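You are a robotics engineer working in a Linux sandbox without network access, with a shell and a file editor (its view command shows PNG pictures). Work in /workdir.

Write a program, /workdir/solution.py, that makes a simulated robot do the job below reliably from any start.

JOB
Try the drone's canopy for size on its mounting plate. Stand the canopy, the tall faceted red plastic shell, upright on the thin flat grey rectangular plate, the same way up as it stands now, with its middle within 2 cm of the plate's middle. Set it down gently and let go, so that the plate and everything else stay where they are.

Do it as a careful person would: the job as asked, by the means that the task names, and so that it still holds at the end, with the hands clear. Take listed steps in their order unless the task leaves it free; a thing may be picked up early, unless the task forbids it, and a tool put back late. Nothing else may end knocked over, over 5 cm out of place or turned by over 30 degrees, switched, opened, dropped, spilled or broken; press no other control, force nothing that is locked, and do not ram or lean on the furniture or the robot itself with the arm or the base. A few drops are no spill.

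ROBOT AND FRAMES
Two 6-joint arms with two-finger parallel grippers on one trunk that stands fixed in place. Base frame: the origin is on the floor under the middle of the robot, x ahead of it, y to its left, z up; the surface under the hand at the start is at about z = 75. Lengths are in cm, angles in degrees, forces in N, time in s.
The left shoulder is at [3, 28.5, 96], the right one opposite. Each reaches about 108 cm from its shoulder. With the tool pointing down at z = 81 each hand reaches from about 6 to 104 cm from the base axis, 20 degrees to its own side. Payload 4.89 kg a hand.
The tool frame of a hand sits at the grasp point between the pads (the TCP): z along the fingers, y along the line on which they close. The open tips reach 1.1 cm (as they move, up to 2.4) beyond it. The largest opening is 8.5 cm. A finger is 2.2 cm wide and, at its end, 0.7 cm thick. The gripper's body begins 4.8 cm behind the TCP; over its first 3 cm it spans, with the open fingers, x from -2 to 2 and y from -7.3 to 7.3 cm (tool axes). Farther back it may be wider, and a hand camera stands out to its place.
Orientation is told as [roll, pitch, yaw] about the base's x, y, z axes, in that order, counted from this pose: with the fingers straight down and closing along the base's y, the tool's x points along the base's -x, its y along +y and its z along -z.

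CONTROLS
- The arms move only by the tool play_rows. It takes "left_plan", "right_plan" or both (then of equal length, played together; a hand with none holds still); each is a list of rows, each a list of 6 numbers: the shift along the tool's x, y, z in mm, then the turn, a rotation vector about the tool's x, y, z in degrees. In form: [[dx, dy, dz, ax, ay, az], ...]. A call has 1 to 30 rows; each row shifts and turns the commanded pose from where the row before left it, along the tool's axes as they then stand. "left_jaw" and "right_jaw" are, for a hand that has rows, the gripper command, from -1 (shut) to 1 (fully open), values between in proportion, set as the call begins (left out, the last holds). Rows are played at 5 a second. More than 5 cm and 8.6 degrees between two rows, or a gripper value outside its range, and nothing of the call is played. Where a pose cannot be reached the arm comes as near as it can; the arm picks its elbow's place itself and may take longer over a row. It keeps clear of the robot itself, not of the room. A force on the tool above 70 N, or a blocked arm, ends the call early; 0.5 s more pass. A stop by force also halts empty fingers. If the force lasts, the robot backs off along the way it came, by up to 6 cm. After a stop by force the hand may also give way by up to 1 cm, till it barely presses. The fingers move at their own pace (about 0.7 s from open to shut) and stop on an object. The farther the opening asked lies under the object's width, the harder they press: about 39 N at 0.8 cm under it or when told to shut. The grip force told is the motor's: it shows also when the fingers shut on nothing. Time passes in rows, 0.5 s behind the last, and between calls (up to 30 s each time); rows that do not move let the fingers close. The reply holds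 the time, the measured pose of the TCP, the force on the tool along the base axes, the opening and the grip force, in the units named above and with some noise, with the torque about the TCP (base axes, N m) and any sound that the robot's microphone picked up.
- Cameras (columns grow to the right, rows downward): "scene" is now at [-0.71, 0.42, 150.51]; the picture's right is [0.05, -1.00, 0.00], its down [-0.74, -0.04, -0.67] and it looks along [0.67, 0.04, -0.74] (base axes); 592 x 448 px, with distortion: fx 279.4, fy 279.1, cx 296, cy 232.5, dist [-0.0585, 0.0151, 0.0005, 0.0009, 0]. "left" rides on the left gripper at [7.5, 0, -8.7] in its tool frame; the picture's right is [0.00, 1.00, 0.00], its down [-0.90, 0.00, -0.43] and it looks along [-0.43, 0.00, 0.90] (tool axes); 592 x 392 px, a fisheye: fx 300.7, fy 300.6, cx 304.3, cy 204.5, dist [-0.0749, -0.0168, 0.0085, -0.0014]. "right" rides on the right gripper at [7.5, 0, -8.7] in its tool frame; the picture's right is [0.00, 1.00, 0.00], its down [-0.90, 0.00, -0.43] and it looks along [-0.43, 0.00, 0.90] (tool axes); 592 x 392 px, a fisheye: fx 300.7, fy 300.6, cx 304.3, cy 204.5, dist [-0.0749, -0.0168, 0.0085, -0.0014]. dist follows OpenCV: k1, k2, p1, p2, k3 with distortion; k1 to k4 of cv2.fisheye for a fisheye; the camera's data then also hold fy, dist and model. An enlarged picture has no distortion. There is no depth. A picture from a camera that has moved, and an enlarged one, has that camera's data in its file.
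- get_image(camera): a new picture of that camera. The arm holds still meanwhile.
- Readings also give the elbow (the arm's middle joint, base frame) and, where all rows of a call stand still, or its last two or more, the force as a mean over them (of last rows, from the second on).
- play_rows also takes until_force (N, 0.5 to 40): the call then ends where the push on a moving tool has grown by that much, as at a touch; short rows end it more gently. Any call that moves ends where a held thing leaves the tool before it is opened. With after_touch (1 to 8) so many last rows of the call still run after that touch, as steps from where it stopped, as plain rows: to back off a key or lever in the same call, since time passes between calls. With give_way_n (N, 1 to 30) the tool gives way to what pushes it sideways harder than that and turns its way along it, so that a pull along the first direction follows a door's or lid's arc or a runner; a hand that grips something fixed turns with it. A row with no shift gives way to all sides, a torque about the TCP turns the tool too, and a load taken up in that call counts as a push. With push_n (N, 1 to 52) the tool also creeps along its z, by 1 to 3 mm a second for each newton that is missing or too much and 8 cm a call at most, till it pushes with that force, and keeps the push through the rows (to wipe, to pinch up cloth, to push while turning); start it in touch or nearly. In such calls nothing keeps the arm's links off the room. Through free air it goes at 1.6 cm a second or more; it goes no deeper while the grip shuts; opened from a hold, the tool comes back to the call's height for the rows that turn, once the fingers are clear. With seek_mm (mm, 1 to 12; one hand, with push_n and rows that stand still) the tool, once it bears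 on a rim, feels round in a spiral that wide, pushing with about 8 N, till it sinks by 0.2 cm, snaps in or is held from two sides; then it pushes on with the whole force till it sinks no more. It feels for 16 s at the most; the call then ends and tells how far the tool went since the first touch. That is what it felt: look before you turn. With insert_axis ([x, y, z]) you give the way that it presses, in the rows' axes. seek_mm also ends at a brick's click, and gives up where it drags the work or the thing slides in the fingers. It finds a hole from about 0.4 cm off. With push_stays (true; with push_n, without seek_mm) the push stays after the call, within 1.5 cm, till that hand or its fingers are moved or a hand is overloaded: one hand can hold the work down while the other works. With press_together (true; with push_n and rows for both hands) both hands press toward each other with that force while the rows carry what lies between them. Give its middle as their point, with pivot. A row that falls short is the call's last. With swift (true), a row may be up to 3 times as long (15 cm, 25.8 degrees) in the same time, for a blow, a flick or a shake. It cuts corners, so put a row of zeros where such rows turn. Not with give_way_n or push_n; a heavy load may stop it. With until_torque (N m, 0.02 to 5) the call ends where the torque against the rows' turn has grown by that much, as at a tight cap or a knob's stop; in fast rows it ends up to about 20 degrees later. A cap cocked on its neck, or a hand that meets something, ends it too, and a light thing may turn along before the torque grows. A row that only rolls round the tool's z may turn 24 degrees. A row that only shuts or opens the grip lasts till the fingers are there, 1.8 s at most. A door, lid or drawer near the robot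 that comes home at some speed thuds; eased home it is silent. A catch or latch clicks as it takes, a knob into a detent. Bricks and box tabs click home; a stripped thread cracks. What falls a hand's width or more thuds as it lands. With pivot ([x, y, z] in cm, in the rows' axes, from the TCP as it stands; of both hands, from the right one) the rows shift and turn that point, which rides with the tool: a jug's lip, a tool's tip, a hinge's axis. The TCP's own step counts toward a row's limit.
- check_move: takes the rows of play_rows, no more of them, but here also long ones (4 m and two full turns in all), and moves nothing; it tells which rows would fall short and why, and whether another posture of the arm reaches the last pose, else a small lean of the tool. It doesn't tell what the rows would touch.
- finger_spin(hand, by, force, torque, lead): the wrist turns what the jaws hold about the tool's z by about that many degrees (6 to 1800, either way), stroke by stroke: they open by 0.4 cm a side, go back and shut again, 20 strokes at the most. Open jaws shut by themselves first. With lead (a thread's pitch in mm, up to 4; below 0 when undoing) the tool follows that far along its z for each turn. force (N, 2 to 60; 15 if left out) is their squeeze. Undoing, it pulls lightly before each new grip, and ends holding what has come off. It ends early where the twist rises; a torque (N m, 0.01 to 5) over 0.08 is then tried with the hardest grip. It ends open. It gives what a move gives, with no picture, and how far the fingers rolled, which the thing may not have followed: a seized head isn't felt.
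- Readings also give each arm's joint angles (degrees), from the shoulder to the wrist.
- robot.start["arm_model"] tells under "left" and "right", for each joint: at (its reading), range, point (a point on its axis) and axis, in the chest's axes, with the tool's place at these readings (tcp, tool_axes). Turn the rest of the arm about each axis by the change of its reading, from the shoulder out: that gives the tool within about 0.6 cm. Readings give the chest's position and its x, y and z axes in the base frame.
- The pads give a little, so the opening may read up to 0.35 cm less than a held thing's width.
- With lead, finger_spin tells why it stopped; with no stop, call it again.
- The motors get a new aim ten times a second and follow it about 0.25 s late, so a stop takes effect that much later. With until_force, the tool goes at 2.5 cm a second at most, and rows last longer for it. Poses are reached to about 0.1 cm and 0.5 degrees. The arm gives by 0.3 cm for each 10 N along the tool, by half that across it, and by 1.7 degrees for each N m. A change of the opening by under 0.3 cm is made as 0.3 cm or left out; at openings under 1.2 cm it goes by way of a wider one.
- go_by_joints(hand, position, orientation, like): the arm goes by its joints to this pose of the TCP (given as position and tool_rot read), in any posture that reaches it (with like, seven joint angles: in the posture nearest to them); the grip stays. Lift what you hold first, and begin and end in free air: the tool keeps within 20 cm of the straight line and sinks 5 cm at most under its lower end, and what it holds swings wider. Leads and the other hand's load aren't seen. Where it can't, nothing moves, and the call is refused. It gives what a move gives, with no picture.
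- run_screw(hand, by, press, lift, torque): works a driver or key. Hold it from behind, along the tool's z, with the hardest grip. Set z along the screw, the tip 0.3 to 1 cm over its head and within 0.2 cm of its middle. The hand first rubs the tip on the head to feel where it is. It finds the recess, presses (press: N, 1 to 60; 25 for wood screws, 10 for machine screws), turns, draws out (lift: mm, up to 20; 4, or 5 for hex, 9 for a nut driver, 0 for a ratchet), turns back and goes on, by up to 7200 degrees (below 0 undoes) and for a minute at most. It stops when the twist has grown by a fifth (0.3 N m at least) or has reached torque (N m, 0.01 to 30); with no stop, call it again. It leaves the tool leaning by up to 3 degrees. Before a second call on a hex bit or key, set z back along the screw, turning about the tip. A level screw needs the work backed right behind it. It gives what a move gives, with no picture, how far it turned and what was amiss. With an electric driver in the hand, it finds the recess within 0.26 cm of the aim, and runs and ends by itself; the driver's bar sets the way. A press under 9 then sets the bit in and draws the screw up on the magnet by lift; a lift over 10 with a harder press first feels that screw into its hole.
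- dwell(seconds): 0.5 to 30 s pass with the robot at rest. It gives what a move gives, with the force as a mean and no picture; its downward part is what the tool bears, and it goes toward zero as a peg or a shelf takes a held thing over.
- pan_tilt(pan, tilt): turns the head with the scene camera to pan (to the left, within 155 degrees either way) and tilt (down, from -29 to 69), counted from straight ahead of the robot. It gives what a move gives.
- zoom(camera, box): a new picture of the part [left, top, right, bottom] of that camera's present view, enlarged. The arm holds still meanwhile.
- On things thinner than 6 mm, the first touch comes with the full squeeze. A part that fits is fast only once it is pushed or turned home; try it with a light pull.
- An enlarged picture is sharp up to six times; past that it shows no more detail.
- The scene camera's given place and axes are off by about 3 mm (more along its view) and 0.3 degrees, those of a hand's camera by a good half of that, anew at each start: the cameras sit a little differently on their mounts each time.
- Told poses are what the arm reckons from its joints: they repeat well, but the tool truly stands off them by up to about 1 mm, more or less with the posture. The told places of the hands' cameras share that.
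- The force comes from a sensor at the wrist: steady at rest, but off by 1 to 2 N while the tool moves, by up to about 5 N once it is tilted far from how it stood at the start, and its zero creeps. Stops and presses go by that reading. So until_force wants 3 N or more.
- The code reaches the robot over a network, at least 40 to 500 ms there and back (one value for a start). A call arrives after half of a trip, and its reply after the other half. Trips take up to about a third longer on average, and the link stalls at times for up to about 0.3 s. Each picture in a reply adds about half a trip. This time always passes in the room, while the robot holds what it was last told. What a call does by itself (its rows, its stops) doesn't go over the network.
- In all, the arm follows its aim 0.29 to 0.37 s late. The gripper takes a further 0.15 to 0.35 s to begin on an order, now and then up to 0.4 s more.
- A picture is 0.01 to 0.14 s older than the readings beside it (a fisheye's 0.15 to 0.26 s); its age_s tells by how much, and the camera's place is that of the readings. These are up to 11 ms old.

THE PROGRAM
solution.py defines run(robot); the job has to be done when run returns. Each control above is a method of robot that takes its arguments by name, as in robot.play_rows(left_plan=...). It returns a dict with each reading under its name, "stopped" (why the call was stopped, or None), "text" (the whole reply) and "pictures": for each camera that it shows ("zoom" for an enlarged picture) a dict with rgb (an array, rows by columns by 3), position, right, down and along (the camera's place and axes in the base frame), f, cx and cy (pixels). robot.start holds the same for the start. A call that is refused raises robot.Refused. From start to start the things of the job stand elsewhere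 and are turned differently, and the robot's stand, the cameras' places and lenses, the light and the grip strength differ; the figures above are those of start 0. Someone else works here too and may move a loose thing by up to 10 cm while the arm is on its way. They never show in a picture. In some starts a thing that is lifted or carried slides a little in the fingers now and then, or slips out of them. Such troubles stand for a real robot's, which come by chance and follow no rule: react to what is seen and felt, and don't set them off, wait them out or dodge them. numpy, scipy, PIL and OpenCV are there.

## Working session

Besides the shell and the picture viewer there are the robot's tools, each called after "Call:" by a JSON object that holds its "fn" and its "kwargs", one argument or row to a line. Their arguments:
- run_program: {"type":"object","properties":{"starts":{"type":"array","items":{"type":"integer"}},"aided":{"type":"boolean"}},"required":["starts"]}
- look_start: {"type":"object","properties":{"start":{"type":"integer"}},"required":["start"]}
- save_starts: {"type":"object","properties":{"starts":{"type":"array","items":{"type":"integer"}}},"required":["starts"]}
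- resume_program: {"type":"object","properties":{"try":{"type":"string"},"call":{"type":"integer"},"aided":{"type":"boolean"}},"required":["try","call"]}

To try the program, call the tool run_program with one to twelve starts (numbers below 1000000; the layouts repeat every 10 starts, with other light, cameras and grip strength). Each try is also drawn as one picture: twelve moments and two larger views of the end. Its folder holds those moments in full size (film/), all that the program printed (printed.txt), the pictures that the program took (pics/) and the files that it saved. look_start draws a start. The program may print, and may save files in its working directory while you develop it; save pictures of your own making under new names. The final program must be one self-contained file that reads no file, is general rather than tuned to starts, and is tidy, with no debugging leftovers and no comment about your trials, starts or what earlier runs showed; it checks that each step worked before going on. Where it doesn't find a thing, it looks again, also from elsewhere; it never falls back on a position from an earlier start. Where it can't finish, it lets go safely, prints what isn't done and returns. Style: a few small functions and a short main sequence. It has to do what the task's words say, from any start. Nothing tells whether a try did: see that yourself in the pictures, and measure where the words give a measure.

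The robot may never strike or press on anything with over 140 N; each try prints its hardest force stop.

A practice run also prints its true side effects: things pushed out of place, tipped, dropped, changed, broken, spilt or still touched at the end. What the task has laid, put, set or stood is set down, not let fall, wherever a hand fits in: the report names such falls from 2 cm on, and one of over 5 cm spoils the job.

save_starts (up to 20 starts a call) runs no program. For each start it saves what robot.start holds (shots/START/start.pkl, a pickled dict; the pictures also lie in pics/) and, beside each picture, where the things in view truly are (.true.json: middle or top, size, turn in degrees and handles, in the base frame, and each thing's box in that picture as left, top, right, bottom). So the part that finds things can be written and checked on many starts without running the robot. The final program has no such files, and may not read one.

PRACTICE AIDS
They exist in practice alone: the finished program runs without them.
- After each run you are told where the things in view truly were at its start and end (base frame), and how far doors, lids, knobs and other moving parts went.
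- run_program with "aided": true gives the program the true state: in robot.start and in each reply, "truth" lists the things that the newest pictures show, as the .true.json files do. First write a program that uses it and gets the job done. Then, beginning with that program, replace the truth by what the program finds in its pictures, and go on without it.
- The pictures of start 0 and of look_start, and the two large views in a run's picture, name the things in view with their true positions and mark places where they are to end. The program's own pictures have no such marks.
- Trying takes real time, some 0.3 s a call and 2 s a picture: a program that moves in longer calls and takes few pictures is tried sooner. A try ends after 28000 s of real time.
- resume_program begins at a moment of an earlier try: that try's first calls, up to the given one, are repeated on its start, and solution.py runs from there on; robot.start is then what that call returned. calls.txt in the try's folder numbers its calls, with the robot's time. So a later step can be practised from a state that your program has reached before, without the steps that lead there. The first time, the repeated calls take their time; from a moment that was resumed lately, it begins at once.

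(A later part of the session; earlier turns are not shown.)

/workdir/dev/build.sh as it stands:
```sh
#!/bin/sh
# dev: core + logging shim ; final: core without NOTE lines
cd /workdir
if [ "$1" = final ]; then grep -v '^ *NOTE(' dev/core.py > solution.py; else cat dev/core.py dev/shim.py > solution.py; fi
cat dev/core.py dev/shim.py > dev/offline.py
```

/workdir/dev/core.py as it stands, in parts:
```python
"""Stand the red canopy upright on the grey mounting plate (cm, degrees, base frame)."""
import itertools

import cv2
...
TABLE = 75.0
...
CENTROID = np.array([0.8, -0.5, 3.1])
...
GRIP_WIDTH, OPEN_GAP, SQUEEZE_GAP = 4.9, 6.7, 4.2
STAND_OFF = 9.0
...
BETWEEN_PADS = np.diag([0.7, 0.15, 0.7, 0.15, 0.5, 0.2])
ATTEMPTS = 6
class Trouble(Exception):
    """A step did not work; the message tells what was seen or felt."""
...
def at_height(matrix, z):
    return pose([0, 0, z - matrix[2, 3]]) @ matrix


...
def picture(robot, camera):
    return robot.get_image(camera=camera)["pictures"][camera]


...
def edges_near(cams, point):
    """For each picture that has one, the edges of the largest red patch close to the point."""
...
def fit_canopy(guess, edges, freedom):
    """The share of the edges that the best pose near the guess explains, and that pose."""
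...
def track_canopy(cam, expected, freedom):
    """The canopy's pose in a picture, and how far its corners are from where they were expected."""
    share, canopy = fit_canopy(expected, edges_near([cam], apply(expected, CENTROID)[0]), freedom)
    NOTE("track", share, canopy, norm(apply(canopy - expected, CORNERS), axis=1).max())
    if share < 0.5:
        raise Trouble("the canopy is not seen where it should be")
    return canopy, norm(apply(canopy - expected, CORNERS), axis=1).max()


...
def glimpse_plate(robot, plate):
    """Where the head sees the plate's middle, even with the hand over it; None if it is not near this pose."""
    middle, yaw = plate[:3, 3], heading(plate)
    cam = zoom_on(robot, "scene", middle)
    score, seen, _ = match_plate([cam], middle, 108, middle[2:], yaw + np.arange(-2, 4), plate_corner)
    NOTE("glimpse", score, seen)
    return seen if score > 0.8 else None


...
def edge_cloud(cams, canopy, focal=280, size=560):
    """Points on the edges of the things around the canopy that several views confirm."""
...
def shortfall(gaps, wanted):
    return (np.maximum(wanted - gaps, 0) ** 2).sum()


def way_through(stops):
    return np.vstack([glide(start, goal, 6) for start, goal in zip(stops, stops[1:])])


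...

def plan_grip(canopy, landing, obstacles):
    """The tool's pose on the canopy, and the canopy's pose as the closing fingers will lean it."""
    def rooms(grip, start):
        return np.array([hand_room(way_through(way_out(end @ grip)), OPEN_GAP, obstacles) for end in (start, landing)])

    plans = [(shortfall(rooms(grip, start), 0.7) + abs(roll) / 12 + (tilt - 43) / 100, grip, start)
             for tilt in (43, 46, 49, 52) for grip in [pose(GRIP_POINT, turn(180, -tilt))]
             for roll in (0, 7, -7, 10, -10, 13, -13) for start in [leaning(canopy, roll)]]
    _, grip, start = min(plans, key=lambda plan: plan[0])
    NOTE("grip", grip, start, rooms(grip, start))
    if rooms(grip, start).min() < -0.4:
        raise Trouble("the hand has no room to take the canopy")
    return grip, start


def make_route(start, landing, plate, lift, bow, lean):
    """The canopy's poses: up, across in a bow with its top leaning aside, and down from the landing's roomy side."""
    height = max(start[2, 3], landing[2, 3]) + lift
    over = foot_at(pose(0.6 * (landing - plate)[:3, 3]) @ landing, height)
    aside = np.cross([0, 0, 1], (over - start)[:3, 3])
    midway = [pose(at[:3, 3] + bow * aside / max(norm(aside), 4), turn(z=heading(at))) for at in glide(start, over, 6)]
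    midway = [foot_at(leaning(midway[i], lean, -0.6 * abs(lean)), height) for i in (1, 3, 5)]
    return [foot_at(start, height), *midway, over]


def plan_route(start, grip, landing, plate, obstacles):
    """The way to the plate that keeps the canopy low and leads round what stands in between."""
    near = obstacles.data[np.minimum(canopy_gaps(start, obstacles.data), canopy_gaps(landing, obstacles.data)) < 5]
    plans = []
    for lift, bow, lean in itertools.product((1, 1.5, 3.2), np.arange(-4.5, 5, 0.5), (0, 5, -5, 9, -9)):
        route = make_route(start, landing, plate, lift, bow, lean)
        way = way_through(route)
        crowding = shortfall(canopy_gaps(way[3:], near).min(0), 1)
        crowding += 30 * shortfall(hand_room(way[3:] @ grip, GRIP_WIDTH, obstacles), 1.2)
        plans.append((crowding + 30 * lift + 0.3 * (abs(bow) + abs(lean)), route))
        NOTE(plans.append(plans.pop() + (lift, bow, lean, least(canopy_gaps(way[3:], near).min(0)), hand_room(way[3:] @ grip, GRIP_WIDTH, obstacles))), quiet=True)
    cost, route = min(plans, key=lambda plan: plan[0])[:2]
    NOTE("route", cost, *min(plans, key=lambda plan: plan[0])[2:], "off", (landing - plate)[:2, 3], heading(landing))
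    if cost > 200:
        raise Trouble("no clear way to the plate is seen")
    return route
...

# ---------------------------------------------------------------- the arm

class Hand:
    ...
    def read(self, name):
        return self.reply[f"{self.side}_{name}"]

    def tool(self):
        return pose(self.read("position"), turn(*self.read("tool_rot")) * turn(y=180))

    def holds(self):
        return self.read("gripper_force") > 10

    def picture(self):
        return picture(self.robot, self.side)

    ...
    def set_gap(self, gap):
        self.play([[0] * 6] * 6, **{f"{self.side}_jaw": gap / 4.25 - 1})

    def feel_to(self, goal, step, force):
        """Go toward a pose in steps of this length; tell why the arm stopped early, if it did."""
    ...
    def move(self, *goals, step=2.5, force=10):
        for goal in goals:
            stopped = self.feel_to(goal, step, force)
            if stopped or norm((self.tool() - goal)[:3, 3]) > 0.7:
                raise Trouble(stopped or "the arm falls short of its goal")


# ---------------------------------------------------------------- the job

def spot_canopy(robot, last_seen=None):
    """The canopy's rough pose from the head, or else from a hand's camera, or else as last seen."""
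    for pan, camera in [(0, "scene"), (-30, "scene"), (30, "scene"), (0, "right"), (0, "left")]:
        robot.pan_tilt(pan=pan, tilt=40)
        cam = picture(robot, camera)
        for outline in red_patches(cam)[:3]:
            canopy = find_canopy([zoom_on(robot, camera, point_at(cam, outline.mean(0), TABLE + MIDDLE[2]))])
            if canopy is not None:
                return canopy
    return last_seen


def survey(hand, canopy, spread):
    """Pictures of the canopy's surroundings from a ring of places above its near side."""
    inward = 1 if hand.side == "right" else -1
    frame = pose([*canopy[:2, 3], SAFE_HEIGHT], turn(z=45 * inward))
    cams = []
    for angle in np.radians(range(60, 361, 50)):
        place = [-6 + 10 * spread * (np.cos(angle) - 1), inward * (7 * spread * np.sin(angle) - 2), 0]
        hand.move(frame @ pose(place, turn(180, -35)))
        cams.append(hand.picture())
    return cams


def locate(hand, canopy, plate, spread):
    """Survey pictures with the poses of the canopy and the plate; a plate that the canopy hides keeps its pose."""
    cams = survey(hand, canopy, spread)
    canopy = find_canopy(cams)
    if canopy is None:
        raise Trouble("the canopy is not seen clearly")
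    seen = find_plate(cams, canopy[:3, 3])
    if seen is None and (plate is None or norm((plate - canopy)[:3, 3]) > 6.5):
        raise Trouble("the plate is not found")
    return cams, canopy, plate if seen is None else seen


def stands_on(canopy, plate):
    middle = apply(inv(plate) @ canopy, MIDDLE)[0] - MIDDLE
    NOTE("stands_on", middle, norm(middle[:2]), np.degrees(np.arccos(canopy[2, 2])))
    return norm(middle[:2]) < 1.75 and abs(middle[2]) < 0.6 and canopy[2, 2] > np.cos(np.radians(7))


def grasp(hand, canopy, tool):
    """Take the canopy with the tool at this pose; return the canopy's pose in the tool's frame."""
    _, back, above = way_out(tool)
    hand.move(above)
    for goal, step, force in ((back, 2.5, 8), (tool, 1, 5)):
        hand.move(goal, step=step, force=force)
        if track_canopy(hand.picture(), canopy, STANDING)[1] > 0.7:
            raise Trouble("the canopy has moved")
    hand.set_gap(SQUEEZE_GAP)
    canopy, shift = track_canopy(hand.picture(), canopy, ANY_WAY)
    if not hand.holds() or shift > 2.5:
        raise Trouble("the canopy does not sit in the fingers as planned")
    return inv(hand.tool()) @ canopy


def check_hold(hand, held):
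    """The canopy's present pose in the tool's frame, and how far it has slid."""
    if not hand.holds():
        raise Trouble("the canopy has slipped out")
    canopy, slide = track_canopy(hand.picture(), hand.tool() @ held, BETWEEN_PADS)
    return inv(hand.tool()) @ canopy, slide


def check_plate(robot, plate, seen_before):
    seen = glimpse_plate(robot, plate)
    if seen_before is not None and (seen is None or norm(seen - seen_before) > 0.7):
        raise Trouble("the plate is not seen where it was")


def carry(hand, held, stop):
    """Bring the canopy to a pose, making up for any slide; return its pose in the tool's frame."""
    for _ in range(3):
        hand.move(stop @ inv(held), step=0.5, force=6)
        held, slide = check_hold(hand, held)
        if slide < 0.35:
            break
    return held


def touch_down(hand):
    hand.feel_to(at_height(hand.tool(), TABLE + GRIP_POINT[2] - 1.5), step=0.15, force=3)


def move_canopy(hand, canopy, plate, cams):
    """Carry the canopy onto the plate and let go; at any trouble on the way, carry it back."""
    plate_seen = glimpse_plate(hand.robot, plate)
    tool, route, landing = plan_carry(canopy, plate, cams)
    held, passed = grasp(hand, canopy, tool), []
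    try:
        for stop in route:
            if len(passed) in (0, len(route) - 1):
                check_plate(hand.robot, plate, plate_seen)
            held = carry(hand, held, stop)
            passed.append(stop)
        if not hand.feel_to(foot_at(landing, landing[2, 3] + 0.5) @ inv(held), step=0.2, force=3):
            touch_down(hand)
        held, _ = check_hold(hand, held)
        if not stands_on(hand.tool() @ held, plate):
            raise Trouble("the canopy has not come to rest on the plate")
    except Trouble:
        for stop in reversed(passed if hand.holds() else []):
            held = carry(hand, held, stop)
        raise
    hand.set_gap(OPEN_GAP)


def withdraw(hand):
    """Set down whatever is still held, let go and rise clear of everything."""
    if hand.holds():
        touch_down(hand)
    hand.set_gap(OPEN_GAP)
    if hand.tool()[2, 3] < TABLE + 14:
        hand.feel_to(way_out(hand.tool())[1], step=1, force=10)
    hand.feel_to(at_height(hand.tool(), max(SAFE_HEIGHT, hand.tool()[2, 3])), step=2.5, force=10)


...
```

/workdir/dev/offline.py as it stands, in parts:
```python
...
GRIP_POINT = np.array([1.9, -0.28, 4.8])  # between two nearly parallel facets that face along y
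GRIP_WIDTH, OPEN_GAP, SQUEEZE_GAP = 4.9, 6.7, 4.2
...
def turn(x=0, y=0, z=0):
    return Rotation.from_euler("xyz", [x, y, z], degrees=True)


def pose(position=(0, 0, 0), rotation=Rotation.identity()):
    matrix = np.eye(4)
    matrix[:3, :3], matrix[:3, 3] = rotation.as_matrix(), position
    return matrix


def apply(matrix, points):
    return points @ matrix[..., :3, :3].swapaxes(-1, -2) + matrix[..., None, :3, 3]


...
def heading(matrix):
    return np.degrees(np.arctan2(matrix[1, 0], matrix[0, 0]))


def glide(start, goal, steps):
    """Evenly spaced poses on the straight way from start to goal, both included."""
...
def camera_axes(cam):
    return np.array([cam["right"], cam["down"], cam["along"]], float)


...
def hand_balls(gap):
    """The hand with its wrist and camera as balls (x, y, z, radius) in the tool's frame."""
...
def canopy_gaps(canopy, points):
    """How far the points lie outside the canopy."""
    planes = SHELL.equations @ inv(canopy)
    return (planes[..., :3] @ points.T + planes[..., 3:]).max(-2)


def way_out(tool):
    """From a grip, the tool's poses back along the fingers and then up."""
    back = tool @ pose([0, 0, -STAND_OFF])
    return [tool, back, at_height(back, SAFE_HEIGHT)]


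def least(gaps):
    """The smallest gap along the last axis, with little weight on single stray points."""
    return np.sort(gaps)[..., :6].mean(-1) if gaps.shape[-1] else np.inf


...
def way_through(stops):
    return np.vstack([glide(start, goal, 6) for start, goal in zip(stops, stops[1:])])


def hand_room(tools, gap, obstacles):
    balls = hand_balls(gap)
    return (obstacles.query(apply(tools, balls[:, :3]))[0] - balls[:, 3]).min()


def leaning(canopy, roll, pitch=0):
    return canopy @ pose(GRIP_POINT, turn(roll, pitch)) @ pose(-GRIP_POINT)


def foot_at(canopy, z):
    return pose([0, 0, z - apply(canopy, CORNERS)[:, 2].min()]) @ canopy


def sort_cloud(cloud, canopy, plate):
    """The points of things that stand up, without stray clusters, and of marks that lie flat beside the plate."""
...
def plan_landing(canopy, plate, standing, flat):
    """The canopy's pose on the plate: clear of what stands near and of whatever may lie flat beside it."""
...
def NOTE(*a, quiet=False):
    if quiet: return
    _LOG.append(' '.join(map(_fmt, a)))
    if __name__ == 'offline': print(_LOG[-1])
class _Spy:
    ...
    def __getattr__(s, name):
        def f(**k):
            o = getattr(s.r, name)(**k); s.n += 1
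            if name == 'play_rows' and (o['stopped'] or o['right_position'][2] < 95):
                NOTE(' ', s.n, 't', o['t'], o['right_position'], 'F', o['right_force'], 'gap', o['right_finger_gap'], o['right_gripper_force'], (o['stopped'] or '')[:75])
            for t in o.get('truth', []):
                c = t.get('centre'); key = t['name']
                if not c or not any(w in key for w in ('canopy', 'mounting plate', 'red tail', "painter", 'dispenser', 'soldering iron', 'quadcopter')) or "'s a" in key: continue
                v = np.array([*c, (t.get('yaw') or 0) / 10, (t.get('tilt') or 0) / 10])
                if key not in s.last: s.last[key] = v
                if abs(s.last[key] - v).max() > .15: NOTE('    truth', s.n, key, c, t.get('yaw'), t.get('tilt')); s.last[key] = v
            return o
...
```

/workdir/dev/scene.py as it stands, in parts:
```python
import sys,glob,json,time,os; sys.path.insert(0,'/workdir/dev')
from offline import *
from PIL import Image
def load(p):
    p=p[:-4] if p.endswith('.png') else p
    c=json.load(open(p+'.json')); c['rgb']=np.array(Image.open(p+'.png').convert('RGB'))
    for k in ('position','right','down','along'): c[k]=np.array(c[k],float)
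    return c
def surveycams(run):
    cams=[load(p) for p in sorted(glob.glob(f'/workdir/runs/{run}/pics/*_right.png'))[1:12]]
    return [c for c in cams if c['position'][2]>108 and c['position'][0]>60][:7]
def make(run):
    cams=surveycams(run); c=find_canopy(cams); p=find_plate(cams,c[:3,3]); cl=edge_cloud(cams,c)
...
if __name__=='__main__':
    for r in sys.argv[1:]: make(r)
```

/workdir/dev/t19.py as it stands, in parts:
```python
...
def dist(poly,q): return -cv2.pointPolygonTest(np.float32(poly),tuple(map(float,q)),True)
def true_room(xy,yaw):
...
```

View /tmp/m.png

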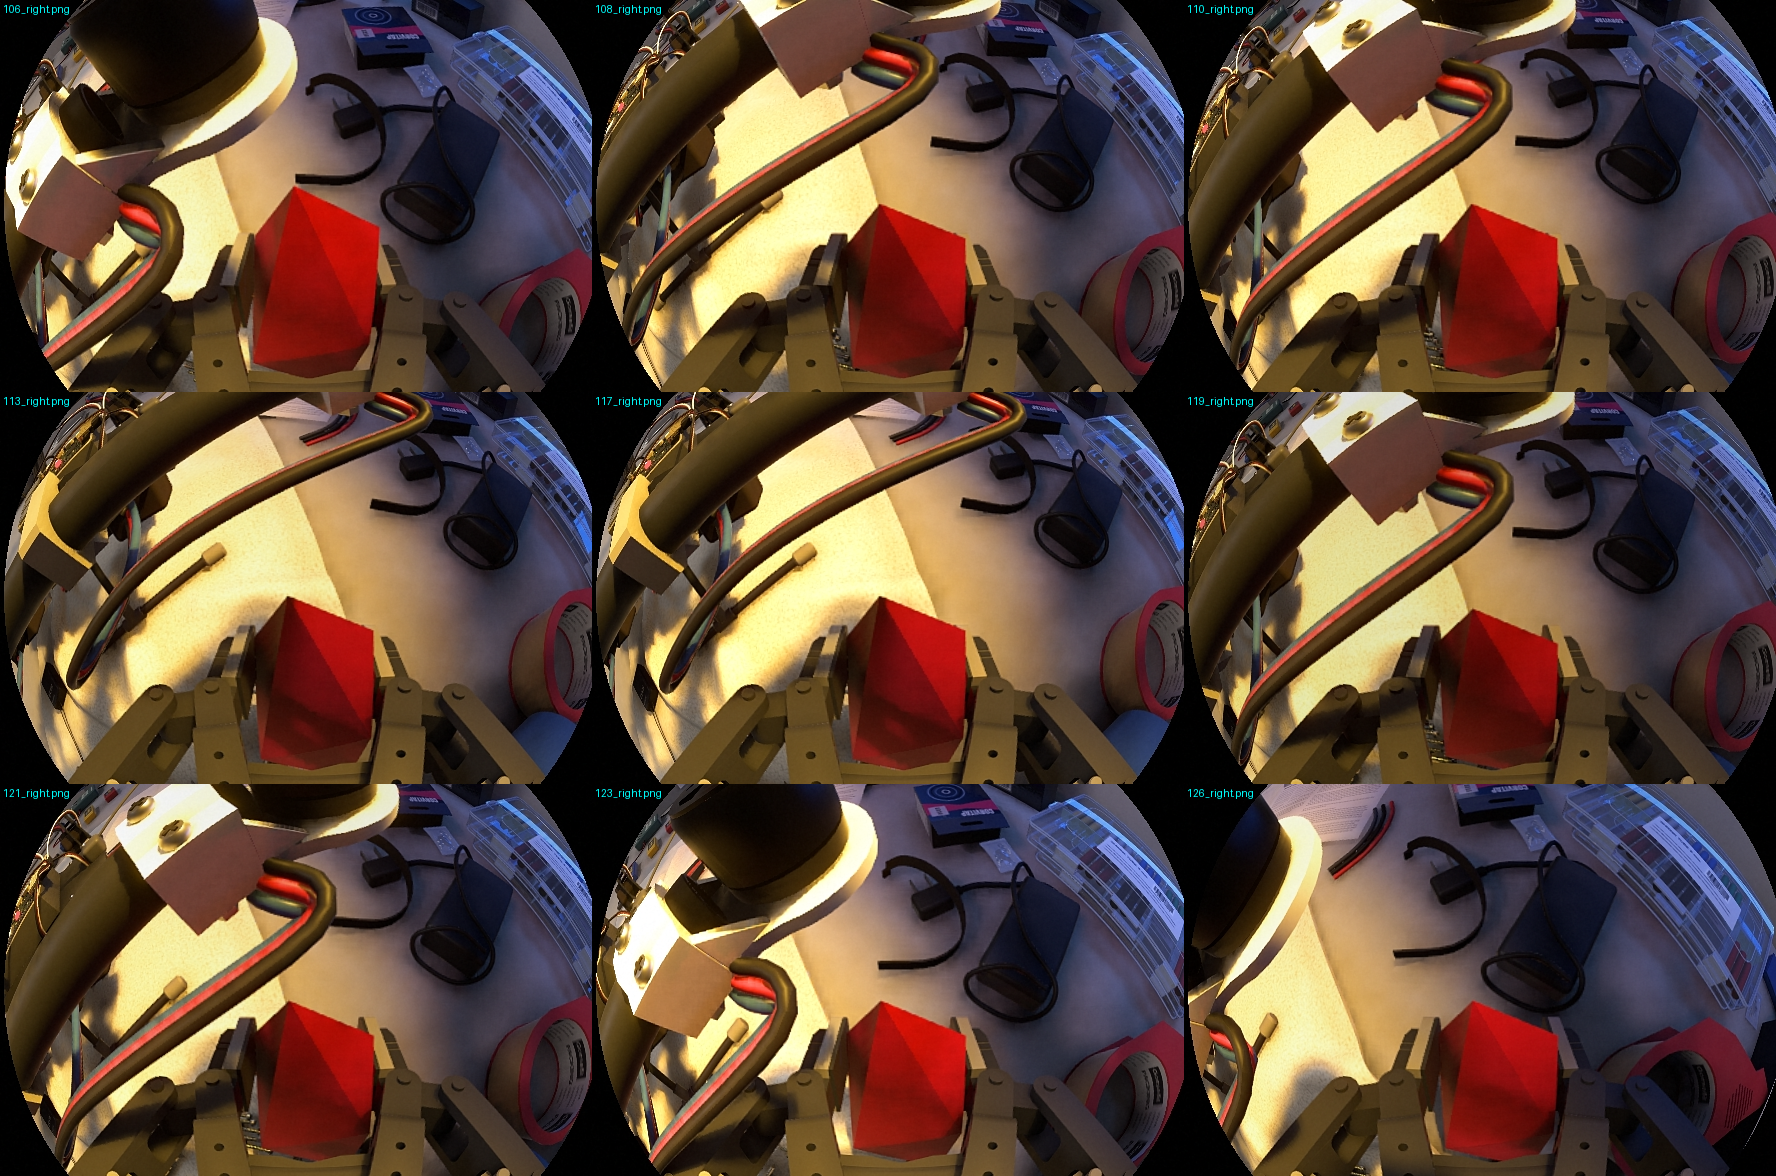

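```bash
cd /workdir/dev; ls /tmp/s_*.npz; grep -n "SQUEEZE_GAP =" core_v1.py ../runs/01*/solution.py | cut -c1-120; nproc; cat > t41.py <<'E'
import offline as O
from offline import *
import glob,time,sys
np.set_printoptions(linewidth=220,suppress=True,precision=2)
O.NOTE=lambda *a,**k:None
def mk(start, landing, plate, lift, bow, lean):
    height = max(start[2, 3], landing[2, 3]) + lift
    over = foot_at(pose(0.6 * (landing - plate)[:3, 3]) @ landing, height)
    aside = np.cross([0, 0, 1], (over - start)[:3, 3])
    midway = [pose(at[:3, 3] + bow * aside / max(norm(aside), 4), turn(z=heading(at))) for at in glide(start, over, 6)]
    midway = [foot_at(leaning(midway[i], lean, 0), height) for i in (1, 3, 5)]
    return [foot_at(start, height), *midway, over]
for f in sorted(glob.glob('/tmp/s_*.npz'))[:6]:
    d=np.load(f); c=d['c']; p=d['p']
    standing, flat = sort_cloud(d['cl'], c, p)
    landing, obs = plan_landing(c, p, standing, flat), cKDTree(standing)
    near = obs.data[np.minimum(canopy_gaps(c, obs.data), canopy_gaps(landing, obs.data)) < 5]
    print(f[7:-4])
    for bow,lean in ((-3,9),(-3,5),(-3.5,5),(-3.5,0)):
        way=way_through(mk(c,landing,p,1,bow,lean))[3:]
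        out=[]
        for tilt in (46,49,52,55):
            grip=pose(GRIP_POINT,turn(180,-tilt))
            out.append([hand_room(way@pose([0,0,s])@grip,GRIP_WIDTH,obs) for s in (0,1.8)])
        print('  ',bow,lean,'can %.2f'%least(canopy_gaps(way,near).min(0)),np.array(out).ravel())
    print('   entry/landing',np.array([[hand_room(way_through(way_out(e@pose(GRIP_POINT,turn(180,-t)))),OPEN_GAP,obs) for e in (c,landing)] for t in (46,49,52,55)]).ravel())
E
python3 t41.py
```

```text
/tmp/s_007_start1.npz
/tmp/s_007_start2.npz
/tmp/s_007_start3.npz
/tmp/s_007_start4.npz
/tmp/s_007_start5.npz
/tmp/s_007_start6.npz
/tmp/s_007_start7.npz
/tmp/s_007_start8.npz
/tmp/s_010_start0.npz
/tmp/s_010_start7.npz
/tmp/s_011_start10.npz
/tmp/s_011_start11.npz
/tmp/s_011_start12.npz
/tmp/s_011_start13.npz
/tmp/s_012_start11.npz
/tmp/s_012_start12.npz
/tmp/s_012_start13.npz
/tmp/s_012_start8.npz
/tmp/s_slip11.npz
core_v1.py:21:GRIP_WIDTH, OPEN_GAP, SQUEEZE_GAP = 4.9, 6.7, 3.8
../runs/010_start0/solution.py:20:GRIP_WIDTH, OPEN_GAP, SQUEEZE_GAP = 4.9, 6.7, 3.8
../runs/010_start7/solution.py:20:GRIP_WIDTH, OPEN_GAP, SQUEEZE_GAP = 4.9, 6.7, 3.8
../runs/011_start10/solution.py:21:GRIP_WIDTH, OPEN_GAP, SQUEEZE_GAP = 4.9, 6.7, 3.8
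../runs/011_start11/solution.py:21:GRIP_WIDTH, OPEN_GAP, SQUEEZE_GAP = 4.9, 6.7, 3.8
../runs/011_start12/solution.py:21:GRIP_WIDTH, OPEN_GAP, SQUEEZE_GAP = 4.9, 6.7, 3.8
../runs/011_start13/solution.py:21:GRIP_WIDTH, OPEN_GAP, SQUEEZE_GAP = 4.9, 6.7, 3.8
../runs/012_start11/solution.py:23:GRIP_WIDTH, OPEN_GAP, SQUEEZE_GAP = 4.9, 6.7, 3.8
../runs/012_start12/solution.py:23:GRIP_WIDTH, OPEN_GAP, SQUEEZE_GAP = 4.9, 6.7, 3.8
../runs/012_start13/solution.py:23:GRIP_WIDTH, OPEN_GAP, SQUEEZE_GAP = 4.9, 6.7, 3.8
../runs/012_start8/solution.py:23:GRIP_WIDTH, OPEN_GAP, SQUEEZE_GAP = 4.9, 6.7, 3.8
../runs/013_start11/solution.py:23:GRIP_WIDTH, OPEN_GAP, SQUEEZE_GAP = 4.9, 6.7, 4.2
../runs/013_start13/solution.py:23:GRIP_WIDTH, OPEN_GAP, SQUEEZE_GAP = 4.9, 6.7, 4.2
../runs/013_start8/solution.py:23:GRIP_WIDTH, OPEN_GAP, SQUEEZE_GAP = 4.9, 6.7, 4.2
2
007_start1
   -3 9 can 0.28 [ 0.92 -0.06  1.27  0.19  1.48  0.47  1.68  0.77]
   -3 5 can 0.08 [0.74 0.23 0.87 0.52 1.03 0.84 1.26 1.11]
   -3.5 5 can 0.45 [ 0.48 -0.22  0.61  0.11  0.74  0.47  0.94  0.85]
   -3.5 0 can 0.22 [-0.29 -0.16 -0.03  0.22  0.28  0.55  0.59  0.9 ]
   entry/landing [0.26 1.02 0.18 1.07 0.1  1.12 0.01 1.18]
007_start2
   -3 9 can 0.37 [ 0.74 -0.05  1.1   0.23  1.48  0.5   1.87  0.73]
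   -3 5 can 0.18 [ 0.98 -0.1   1.2   0.2   1.39  0.54  1.64  0.91]
   -3.5 5 can 0.51 [ 0.73 -0.56  0.87 -0.2   1.03  0.2   1.27  0.59]
   -3.5 0 can 0.30 [ 0.01 -0.4   0.28 -0.04  0.54  0.29  0.72  0.65]
   entry/landing [ 0.01  1.34 -0.08  1.38 -0.17  1.42 -0.24  1.47]
007_start3
   -3 9 can 0.45 [0.9  0.06 1.19 0.35 1.37 0.67 1.54 0.95]
   -3 5 can 0.24 [ 0.62 -0.07  0.76  0.28  0.89  0.66  1.02  1.05]
   -3.5 5 can 0.56 [ 0.41 -0.47  0.49 -0.06  0.58  0.33  0.68  0.67]
   -3.5 0 can 0.38 [ 0.1  -0.27  0.08  0.06  0.09  0.39  0.16  0.76]
   entry/landing [0.24 1.13 0.16 1.15 0.08 1.18 0.   1.21]
007_start4
   -3 9 can 0.01 [1.11 0.1  1.48 0.4  1.66 0.68 1.84 0.97]
   -3 5 can -0.17 [0.87 0.32 1.02 0.6  1.16 0.9  1.37 1.2 ]
   -3.5 5 can -0.29 [ 0.63 -0.15  0.73  0.16  0.84  0.47  1.01  0.81]
   -3.5 0 can -0.43 [ 0.24 -0.17  0.26  0.2   0.36  0.56  0.51  0.94]
   entry/landing [ 0.22  0.93  0.14  0.96  0.06  1.   -0.02  1.05]
007_start5
   -3 9 can 0.38 [ 0.76 -0.14  1.16  0.14  1.53  0.44  1.89  0.74]
   -3 5 can 0.19 [ 1.07 -0.14  1.24  0.18  1.41  0.49  1.56  0.84]
   -3.5 5 can 0.52 [ 0.79 -0.51  0.93 -0.24  1.1   0.12  1.25  0.51]
   -3.5 0 can 0.31 [ 0.09 -0.35  0.35  0.03  0.61  0.43  0.71  0.85]
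   entry/landing [ 0.17  0.95  0.08  0.97 -0.    1.   -0.08  1.04]
007_start6
   -3 9 can 0.29 [1.05 0.11 1.41 0.41 1.63 0.71 1.81 0.99]
   -3 5 can 0.08 [0.84 0.06 1.   0.39 1.15 0.74 1.29 1.11]
   -3.5 5 can 0.46 [ 0.62 -0.35  0.73  0.01  0.84  0.39  0.94  0.8 ]
   -3.5 0 can 0.25 [ 0.17 -0.18  0.25  0.18  0.31  0.57  0.34  0.92]
   entry/landing [-0.22  0.82 -0.32  0.87 -0.42  0.92 -0.51  0.98]
```

```bash
cd /workdir/dev; python3 scene.py 013_start8 013_start11 013_start13 | grep start; cat > t42.py <<'E'
from scene import *
import offline as O
O.NOTE=lambda *a,**k:None
run=sys.argv[1]
d=np.load(f'/tmp/s_{run}.npz'); standing,flat=sort_cloud(d['cl'],d['c'],d['p']); obs=cKDTree(standing)
A=np.array([[0,1,0],[-.902,0,-.431],[-.431,0,.902]])
prev=None
for p in sorted(glob.glob(f'/workdir/runs/{run}/pics/*_right.png'))[:int(sys.argv[2])]:
    c=load(p)
    if c['position'][2]>100 or c['position'][0]<70: prev=None; continue
    R=camera_axes(c).T@A; R=Rotation.from_matrix(R); T=pose(c['position']-R.apply([7.5,0,-8.7]),R)
    way=glide(T if prev is None else prev,T,8); prev=T
    b=hand_balls(GRIP_WIDTH); dist,idx=obs.query(apply(way,b[:,:3])); dist-=b[:,3]
    k=np.unravel_index(dist.argmin(),dist.shape)
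    print(p[-13:-10],T[:3,3].round(1),'tilt %.0f'%np.degrees(np.arccos(-T[2,2])),'cam',c['position'].round(1),'room %.2f'%dist.min(),k[0],b[k[1],:3],obs.data[idx[k]].round(1),'camroom %.2f'%dist[:,-1].min())
E
python3 t42.py 013_start8 42
```

```text
013_start8 7 26428
013_start11 7 24715
013_start13 7 24023
032 [93.8 -6.6 86.7] tilt 43 cam [93.6 -7.  98.2] room 3.80 0 [ 0.    3.85 -2.4 ] [ 93.3 -13.2  84.5] camroom 7.78
034 [98.  -2.3 80. ] tilt 43 cam [97.7 -2.6 91.5] room 1.06 8 [ 0.    3.85 -2.4 ] [100.6  -7.8  80.2] camroom 1.40
037 [98.  -2.3 80. ] tilt 43 cam [97.7 -2.6 91.5] room 1.06 8 [ 0.    3.85 -2.4 ] [100.6  -7.8  80.2] camroom 1.40
041 [98.  -2.1 81.7] tilt 42 cam [97.7 -2.3 93.2] room 1.06 0 [ 0.    3.85 -2.4 ] [100.6  -7.8  80.2] camroom 1.40
043 [97.7 -2.3 82.8] tilt 42 cam [97.6 -2.5 94.3] room 1.79 0 [ 7.5  0.  -8.7] [96.2  1.  91. ] camroom 1.79
046 [95.8  0.3 83.6] tilt 49 cam [96.1 -1.9 94.9] room 0.44 8 [ 0.  -5.8 -6.3] [89.   0.6 90.2] camroom 2.32
048 [92.5  0.  83.6] tilt 49 cam [93.  -2.2 94.9] room 0.44 0 [ 0.  -5.8 -6.3] [89.   0.6 90.2] camroom 1.88
050 [89.3 -0.2 83.6] tilt 49 cam [90.  -2.4 94.8] room 0.77 3 [ 0.  -5.8 -6.3] [84.   0.8 89.2] camroom 1.94
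054 [89.3 -0.2 83.5] tilt 49 cam [90.  -2.4 94.8] room 1.26 8 [ 0.  -5.8 -6.3] [83.3  0.8 89. ] camroom 2.81
056 [92.5  0.1 83.6] tilt 49 cam [93.  -2.1 94.8] room 0.71 5 [ 0.  -5.8 -6.3] [84.   0.8 89.2] camroom 1.84
059 [95.8  0.3 83.6] tilt 49 cam [96.  -1.9 94.9] room 0.45 8 [ 0.  -5.8 -6.3] [89.   0.6 90.2] camroom 1.81
061 [97.8 -2.3 82.8] tilt 42 cam [97.6 -2.5 94.3] room 0.45 0 [ 0.  -5.8 -6.3] [89.   0.6 90.2] camroom 2.29
095 [93.8 -6.7 86.6] tilt 43 cam [93.6 -7.  98.1] room 3.73 0 [ 0.    3.85 -2.4 ] [ 93.3 -13.2  84.5] camroom 7.76
098 [98.1 -2.4 80.1] tilt 43 cam [97.9 -2.7 91.6] room 0.97 8 [ 0.    3.85 -2.4 ] [100.6  -7.8  80.2] camroom 1.59
100 [98.1 -2.4 80.1] tilt 43 cam [97.9 -2.7 91.6] room 0.96 8 [ 0.    3.85 -2.4 ] [100.6  -7.8  80.2] camroom 1.59
104 [97.9 -2.1 81.8] tilt 42 cam [97.9 -2.5 93.3] room 0.96 0 [ 0.    3.85 -2.4 ] [100.6  -7.8  80.2] camroom 1.60
106 [95.4  0.3 82.6] tilt 49 cam [95.8 -1.9 93.8] room 1.01 8 [ 0.  -5.8 -8.3] [87.5  0.9 90. ] camroom 1.64
108 [91.8 -0.5 82.6] tilt 49 cam [92.3 -2.7 93.9] room 1.01 0 [ 0.  -5.8 -8.3] [87.5  0.9 90. ] camroom 1.52
110 [92.  -0.3 82.9] tilt 47 cam [92.8 -2.4 94.1] room 0.98 8 [ 0.  -5.8 -6.3] [84.   0.8 89.2] camroom 1.77
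113 [88.5 -1.1 83. ] tilt 47 cam [89.3 -3.2 94.3] room 0.87 2 [ 0.  -5.8 -6.3] [84.   0.8 89.2] camroom 1.77
117 [88.5 -1.1 83. ] tilt 47 cam [89.3 -3.1 94.3] room 1.82 8 [ 0.   -4.35 -4.2 ] [83.3  0.8 89. ] camroom 2.83
119 [92.  -0.3 82.9] tilt 47 cam [92.8 -2.3 94.2] room 0.76 6 [ 0.  -5.8 -6.3] [84.   0.8 89.2] camroom 1.73
121 [92.  -0.2 83.1] tilt 45 cam [93.  -1.9 94.4] room 0.61 8 [ 0.  -5.8 -6.3] [85.7  0.8 90. ] camroom 1.46
123 [95.8  0.5 83.1] tilt 45 cam [96.5 -1.3 94.5] room -0.32 8 [ 0.  -5.8 -8.3] [88.5  0.7 90.2] camroom 1.33
126 [98.3 -1.8 82.4] tilt 38 cam [98.7 -1.5 93.8] room -0.32 0 [ 0.  -5.8 -8.3] [88.5  0.7 90.2] camroom 1.72
```

```bash
cd /workdir/dev; cp core.py core_v2.py; python3 - <<'E'
s=open('core.py').read()
def rep(a,b,cnt=1):
    global s
    assert s.count(a)==cnt,(a,s.count(a))
    s=s.replace(a,b)
rep("import itertools\n","import functools\nimport itertools\n")
rep("GRIP_WIDTH, OPEN_GAP, SQUEEZE_GAP = 4.9, 6.7, 4.2\nSTAND_OFF = 9.0\n","GRIP_WIDTH, OPEN_GAP = 4.9, 6.7\nGRIP_TILT, STAND_OFF = 51, 9.0\nLAST_STOP = 6\n")
rep('''    share, canopy = fit_canopy(expected, edges_near([cam], apply(expected, CENTROID)[0]), freedom)
''','''    edges = edges_near([cam], apply(expected, CENTROID)[0])
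    fits = [fit_canopy(pose([0, 0, -sunk]) @ expected, edges, freedom) for sunk in (0, 1, 2)]
    share, canopy = next(fit for fit in fits if fit[0] > max(share for share, _ in fits) - 0.08)
''')
rep("return seen if score > 0.8 else None","return seen if score > 0.5 else None")
a=s.index("def plan_grip("); b=s.index("# ---------------------------------------------------------------- the arm")
s=s[:a]+'''def plan_grip(canopy, landing, obstacles):
    """The tool's pose on the canopy, and the canopy's pose as the closing fingers will lean it."""
    def rooms(start):
        return np.array([hand_room(way_through(way_out(end @ grip)), OPEN_GAP, obstacles) for end in (start, landing)])

    grip = pose(GRIP_POINT, turn(180, -GRIP_TILT))
    roll = min((0, 7, -7, 10, -10, 13, -13), key=lambda r: shortfall(rooms(leaning(canopy, r)), 0.5) + abs(r) / 10)
    NOTE("grip", roll, rooms(leaning(canopy, roll)))
    if rooms(leaning(canopy, roll)).min() < -0.7:
        raise Trouble("the hand has no room to take the canopy")
    return grip, leaning(canopy, roll)


def make_route(start, landing, plate, lift, bow, roll, pitch):
    """The canopy's stops: up, across in a bow with its top leaning aside, and over the landing's roomy side."""
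    height = max(start[2, 3], landing[2, 3]) + lift
    over = foot_at(pose(0.6 * (landing - plate)[:3, 3]) @ landing, height)
    aside = np.cross([0, 0, 1], (over - start)[:3, 3])
    aside *= bow / max(norm(aside), 4)
    midway = [pose(at[:3, 3] + aside, turn(z=heading(at))) for at in glide(start, over, LAST_STOP)[1:-1]]
    return [foot_at(start, height), *(foot_at(leaning(at, roll, pitch), height) for at in midway), over]


def plan_route(start, landing, plate, obstacles, grip):
    """The way to the plate that keeps the canopy low and leads round what stands in between."""
    def cost(shape):
        lift, bow, roll, pitch = shape
        way = way_through(make_route(start, landing, plate, *shape))[2:]
        crowding = shortfall(canopy_gaps(way, near).min(0), 1)
        crowding += 40 * shortfall(hand_room(way @ grip, GRIP_WIDTH, obstacles), 1.2)
        return crowding + 30 * lift + 0.3 * (abs(bow) + abs(roll)) + abs(pitch)

    near = obstacles.data[np.minimum(canopy_gaps(start, obstacles.data), canopy_gaps(landing, obstacles.data)) < 5]
    shape = min(itertools.product((1, 1.5, 3.2), np.arange(-4, 4.1, 0.5), (0, 6, -6, 10, -10), (0, -5)), key=cost)
    NOTE("route", cost(shape), shape, [(least(canopy_gaps(w, near).min(0)).round(2), hand_room(w @ grip, GRIP_WIDTH, obstacles).round(2)) for w in [way_through(make_route(start, landing, plate, *shape))[2:]]], "off", (landing - plate)[:2, 3], heading(landing))
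    if cost(shape) > 200:
        raise Trouble("no clear way to the plate is seen")
    return make_route(start, landing, plate, *shape)


'''+s[b:]
rep("return np.vstack([glide(start, goal, 6) for start, goal in zip(stops, stops[1:])])","return np.vstack([glide(start, goal, 1 + int(norm((goal - start)[:3, 3]) / 0.9)) for start, goal in zip(stops, stops[1:])])")
rep('''        return self.read("gripper_force") > 10
''','''        return self.read("gripper_force") > 10 and self.read("finger_gap") > 0.8
''')
rep("hand.set_gap(SQUEEZE_GAP)","hand.set_gap(0)")
rep('''                raise Trouble(stopped or "the arm falls short of its goal")

''','''                raise Trouble(stopped or "the arm falls short of its goal")

    def touch_down(self):
        self.feel_to(at_height(self.tool(), TABLE + GRIP_POINT[2] - 1.5), step=0.15, force=3)


class Load:
    """The canopy in the hand, on a route that is planned anew whenever it slides in the fingers."""

    def __init__(self, hand, held, plan):
        self.hand, self.held, self.plan = hand, held, plan
        self.route, self.passed = None, 0

    def place(self):
        return self.hand.tool() @ self.held

    def has_slid(self):
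        if not self.hand.holds():
            raise Trouble("the canopy has slipped out")
        canopy, slide = track_canopy(self.hand.picture(), self.place(), BETWEEN_PADS)
        self.held = inv(self.hand.tool()) @ canopy
        return slide > 0.35

    def carry_to(self, last):
        """Go from stop to stop; after a slide, begin again at the stop that was passed last."""
        way = 1 if last > self.passed else -1
        for _ in range(ATTEMPTS):
            self.route = self.route or self.plan(inv(self.held))
            for index in range(self.passed, last + way, way):
                stopped = self.hand.feel_to(self.route[index] @ inv(self.held), step=0.4, force=6)
                if self.has_slid():
                    self.route = None
                    break
                if stopped:
                    raise Trouble(stopped)
                self.passed = index
            else:
                return
        raise Trouble("the canopy keeps sliding in the fingers")

    def set_down(self, landing):
        if not self.hand.feel_to(foot_at(landing, landing[2, 3] + 0.5) @ inv(self.held), step=0.2, force=3):
            self.hand.touch_down()
        self.has_slid()

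''')
a=s.index("def check_hold("); b=s.index("def check_plate("); s=s[:a]+s[b:]
a=s.index("def carry(hand"); b=s.index("def withdraw(")
s=s[:a]+'''def move_canopy(hand, canopy, plate, cams):
    """Carry the canopy onto the plate and let go; at any trouble on the way, carry it back."""
    plate_seen = glimpse_plate(hand.robot, plate)
    standing, flat = sort_cloud(edge_cloud(cams, canopy), canopy, plate)
    landing, obstacles = plan_landing(canopy, plate, standing, flat), cKDTree(standing)
    grip, start = plan_grip(canopy, landing, obstacles)
    load = Load(hand, grasp(hand, canopy, start @ grip), functools.partial(plan_route, start, landing, plate, obstacles))
    try:
        for stop in (LAST_STOP - 2, LAST_STOP):
            check_plate(hand.robot, plate, plate_seen)
            load.carry_to(stop)
        load.set_down(landing)
        if not stands_on(load.place(), plate):
            raise Trouble("the canopy has not come to rest on the plate")
    except Trouble:
        if hand.holds():
            load.carry_to(0)
        raise
    hand.set_gap(OPEN_GAP)


'''+s[b:]
rep("        touch_down(hand)\n","        hand.touch_down()\n")
open('core.py','w').write(s)
s=open('shim.py').read()
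rep("'soldering iron', 'quadcopter')","'soldering iron', 'quadcopter', 'steel screw')")
open('shim.py','w').write(s)
E
./build.sh; cat > t29.py <<'E'
import offline as O
from offline import *
from t19 import true_room
import glob,time,sys
np.set_printoptions(linewidth=220,suppress=True,legacy='1.25')
for f in sorted(glob.glob('/tmp/s_*.npz'))[int(sys.argv[1])::2]:
    d=np.load(f); c=d['c']; p=d['p']; t=time.time()
    standing, flat = sort_cloud(d['cl'], c, p)
    l, obs = plan_landing(c, p, standing, flat), cKDTree(standing)
    grip,start=plan_grip(c,l,obs); plan_route(start,l,p,obs,grip)
    if len(sys.argv)>2: plan_route(start,l,p,obs,pose([0,0,1.5])@pose(GRIP_POINT,turn(0,4))@pose(-GRIP_POINT)@grip)
    xy=(l-c)[:2,3]+np.array([96.2,-8.42])-[87.9,-10.2]
    print('  ',f[7:-4],'ring %.2f screw %.2f'%true_room(xy,heading(l)),round(time.time()-t))
E
python3 t29.py 0 s > /tmp/a.txt 2>&1 & python3 t29.py 1 > /tmp/b.txt 2>&1; wait; cat /tmp/a.txt /tmp/b.txt
```

```text
grip 0 [0.12 1.11]
route 37.60 (1, -3.5, 10, 0) [(0.58, 1.16)] off [-1.17 -0.6 ] 65.08
route 56.47 (1, -3.5, 6, -5) [(0.57, 0.59)] off [-1.17 -0.6 ] 65.08
   007_start1 ring 0.30 screw 0.54 11
grip 0 [0.1  1.17]
route 36.94 (1, -3.5, 10, 0) [(0.59, 1.07)] off [-1.26 -0.3 ] 54.85
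route 54.39 (1, -3.0, 10, -5) [(0.59, 0.65)] off [-1.26 -0.3 ] 54.85
   007_start3 ring 0.32 screw 0.48 8
grip 0 [0.02 0.99]
route 36.87 (1, -3.5, 6, 0) [(0.57, 1.15)] off [-1.21 -0.38] 55.27
route 60.91 (1, -3.0, 6, -5) [(0.43, 0.61)] off [-1.21 -0.38] 55.27
   007_start5 ring 0.24 screw 0.58 5
grip 0 [-0.13  0.81]
route 49.53 (1, -3.0, 10, -5) [(0.47, 1.97)] off [-1.16 -0.1 ] 50.72
route 62.22 (1, -2.5, 10, -5) [(0.32, 0.9)] off [-1.16 -0.1 ] 50.72
   007_start7 ring 0.21 screw 0.45 4
grip 0 [0.1  1.05]
route 48.06 (1, -3.0, 10, -5) [(0.55, 1.84)] off [-1.13 -0.32] 55.00
route 61.41 (1, -3.0, 10, -5) [(0.55, 0.62)] off [-1.13 -0.32] 55.00
   010_start0 ring 0.19 screw 0.59 5
grip 0 [0.18 1.25]
route 39.89 (1, -3.5, 10, 0) [(0.53, 1.21)] off [-1.17 -0.6 ] 59.63
route 57.30 (1, -3.0, 6, -5) [(0.33, 0.81)] off [-1.17 -0.6 ] 59.63
   011_start10 ring 0.20 screw 0.67 4
grip 0 [-0.04  1.2 ]
route 41.33 (1, -4.0, 10, 0) [(0.56, 0.86)] off [-1.12 -0.66] 69.75
route 49.62 (1, -4.0, 0, -5) [(0.47, 0.74)] off [-1.12 -0.66] 69.75
   011_start12 ring 0.29 screw 0.51 5
grip 0 [0.07 1.07]
route 47.98 (1, -3.0, 10, -5) [(0.54, 1.89)] off [-1.21 -0.38] 54.60
route 63.75 (1, -3.0, 10, -5) [(0.54, 0.57)] off [-1.21 -0.38] 54.60
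   012_start11 ring 0.22 screw 0.59 5
grip 0 [0.19 1.16]
route 38.25 (1, -3.5, 6, 0) [(0.56, 1.04)] off [-1.13 -0.3 ] 54.67
route 49.44 (1, -3.0, 6, -5) [(0.54, 0.81)] off [-1.13 -0.3 ] 54.67
   012_start13 ring 0.20 screw 0.58 4
grip 0 [0.12 1.05]
route 43.79 (1, -3.5, 10, 0) [(0.47, 1.12)] off [-0.9  -0.29] 59.50
route 63.89 (1, -3.5, -6, -5) [(0.46, 0.72)] off [-0.9  -0.29] 59.50
   013_start11 ring 0.20 screw 0.56 4
grip 0 [0.1 1.4]
route 40.91 (1, -3.0, 10, 0) [(0.51, 1.36)] off [-0.66  0.38] 59.89
route 52.49 (1, -2.5, 6, -5) [(0.42, 0.99)] off [-0.66  0.38] 59.89
   013_start8 ring 0.20 screw 0.39 4
grip 0 [-0.14  1.4 ]
route 37.05 (1, -3.5, 6, 0) [(0.54, 1.09)] off [-1.21 -0.36] 54.74
   007_start2 ring 0.24 screw 0.57 4
grip 0 [0.09 0.99]
route 54.73 (1, -3.0, 10, -5) [(0.35, 2.11)] off [-1.07 -0.4 ] 60.18
   007_start4 ring 0.21 screw 0.61 5
grip 0 [-0.39  0.9 ]
route 36.50 (1, -3.5, 10, 0) [(0.55, 1.31)] off [-1.23 -0.52] 65.02
   007_start6 ring 0.33 screw 0.48 4
grip 0 [0.22 1.  ]
route 38.30 (1, -3.5, 10, 0) [(0.55, 1.13)] off [-1.21 -0.38] 55.27
   007_start8 ring 0.24 screw 0.58 4
grip 0 [0.15 1.47]
route 38.44 (1, -3.0, 10, 0) [(0.58, 1.25)] off [-0.74  0.33] 60.09
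   010_start7 ring 0.25 screw 0.37 3
grip 0 [0.11 1.2 ]
route 37.48 (1, -3.0, 10, 0) [(0.6, 1.28)] off [-1.19 -0.22] 54.55
   011_start11 ring 0.29 screw 0.48 3
grip 0 [0.09 1.15]
route 38.09 (1, -3.5, 10, 0) [(0.56, 1.25)] off [-1.13 -0.3 ] 54.96
   011_start13 ring 0.21 screw 0.58 2
grip 0 [0.  1.3]
route 38.38 (1, -3.5, 10, 0) [(0.57, 1.23)] off [-0.82  0.27] 54.72
   012_start12 ring 0.25 screw 0.37 3
grip 0 [0.14 1.25]
route 37.19 (1, -3.5, 10, 0) [(0.6, 1.06)] off [-1.26 -0.32] 54.91
   012_start8 ring 0.30 screw 0.50 3
grip 0 [0.06 1.15]
route 38.04 (1, -3.5, 6, 0) [(0.55, 1.06)] off [-1.13 -0.3 ] 54.83
   013_start13 ring 0.20 screw 0.58 2
grip 7 [-0.15  1.39]
route 45.64 (1, -0.5, 10, -5) [(0.5, 1.13)] off [-0.65  0.4 ] 58.38
   slip11 ring -1.44 screw 3.78 3
```

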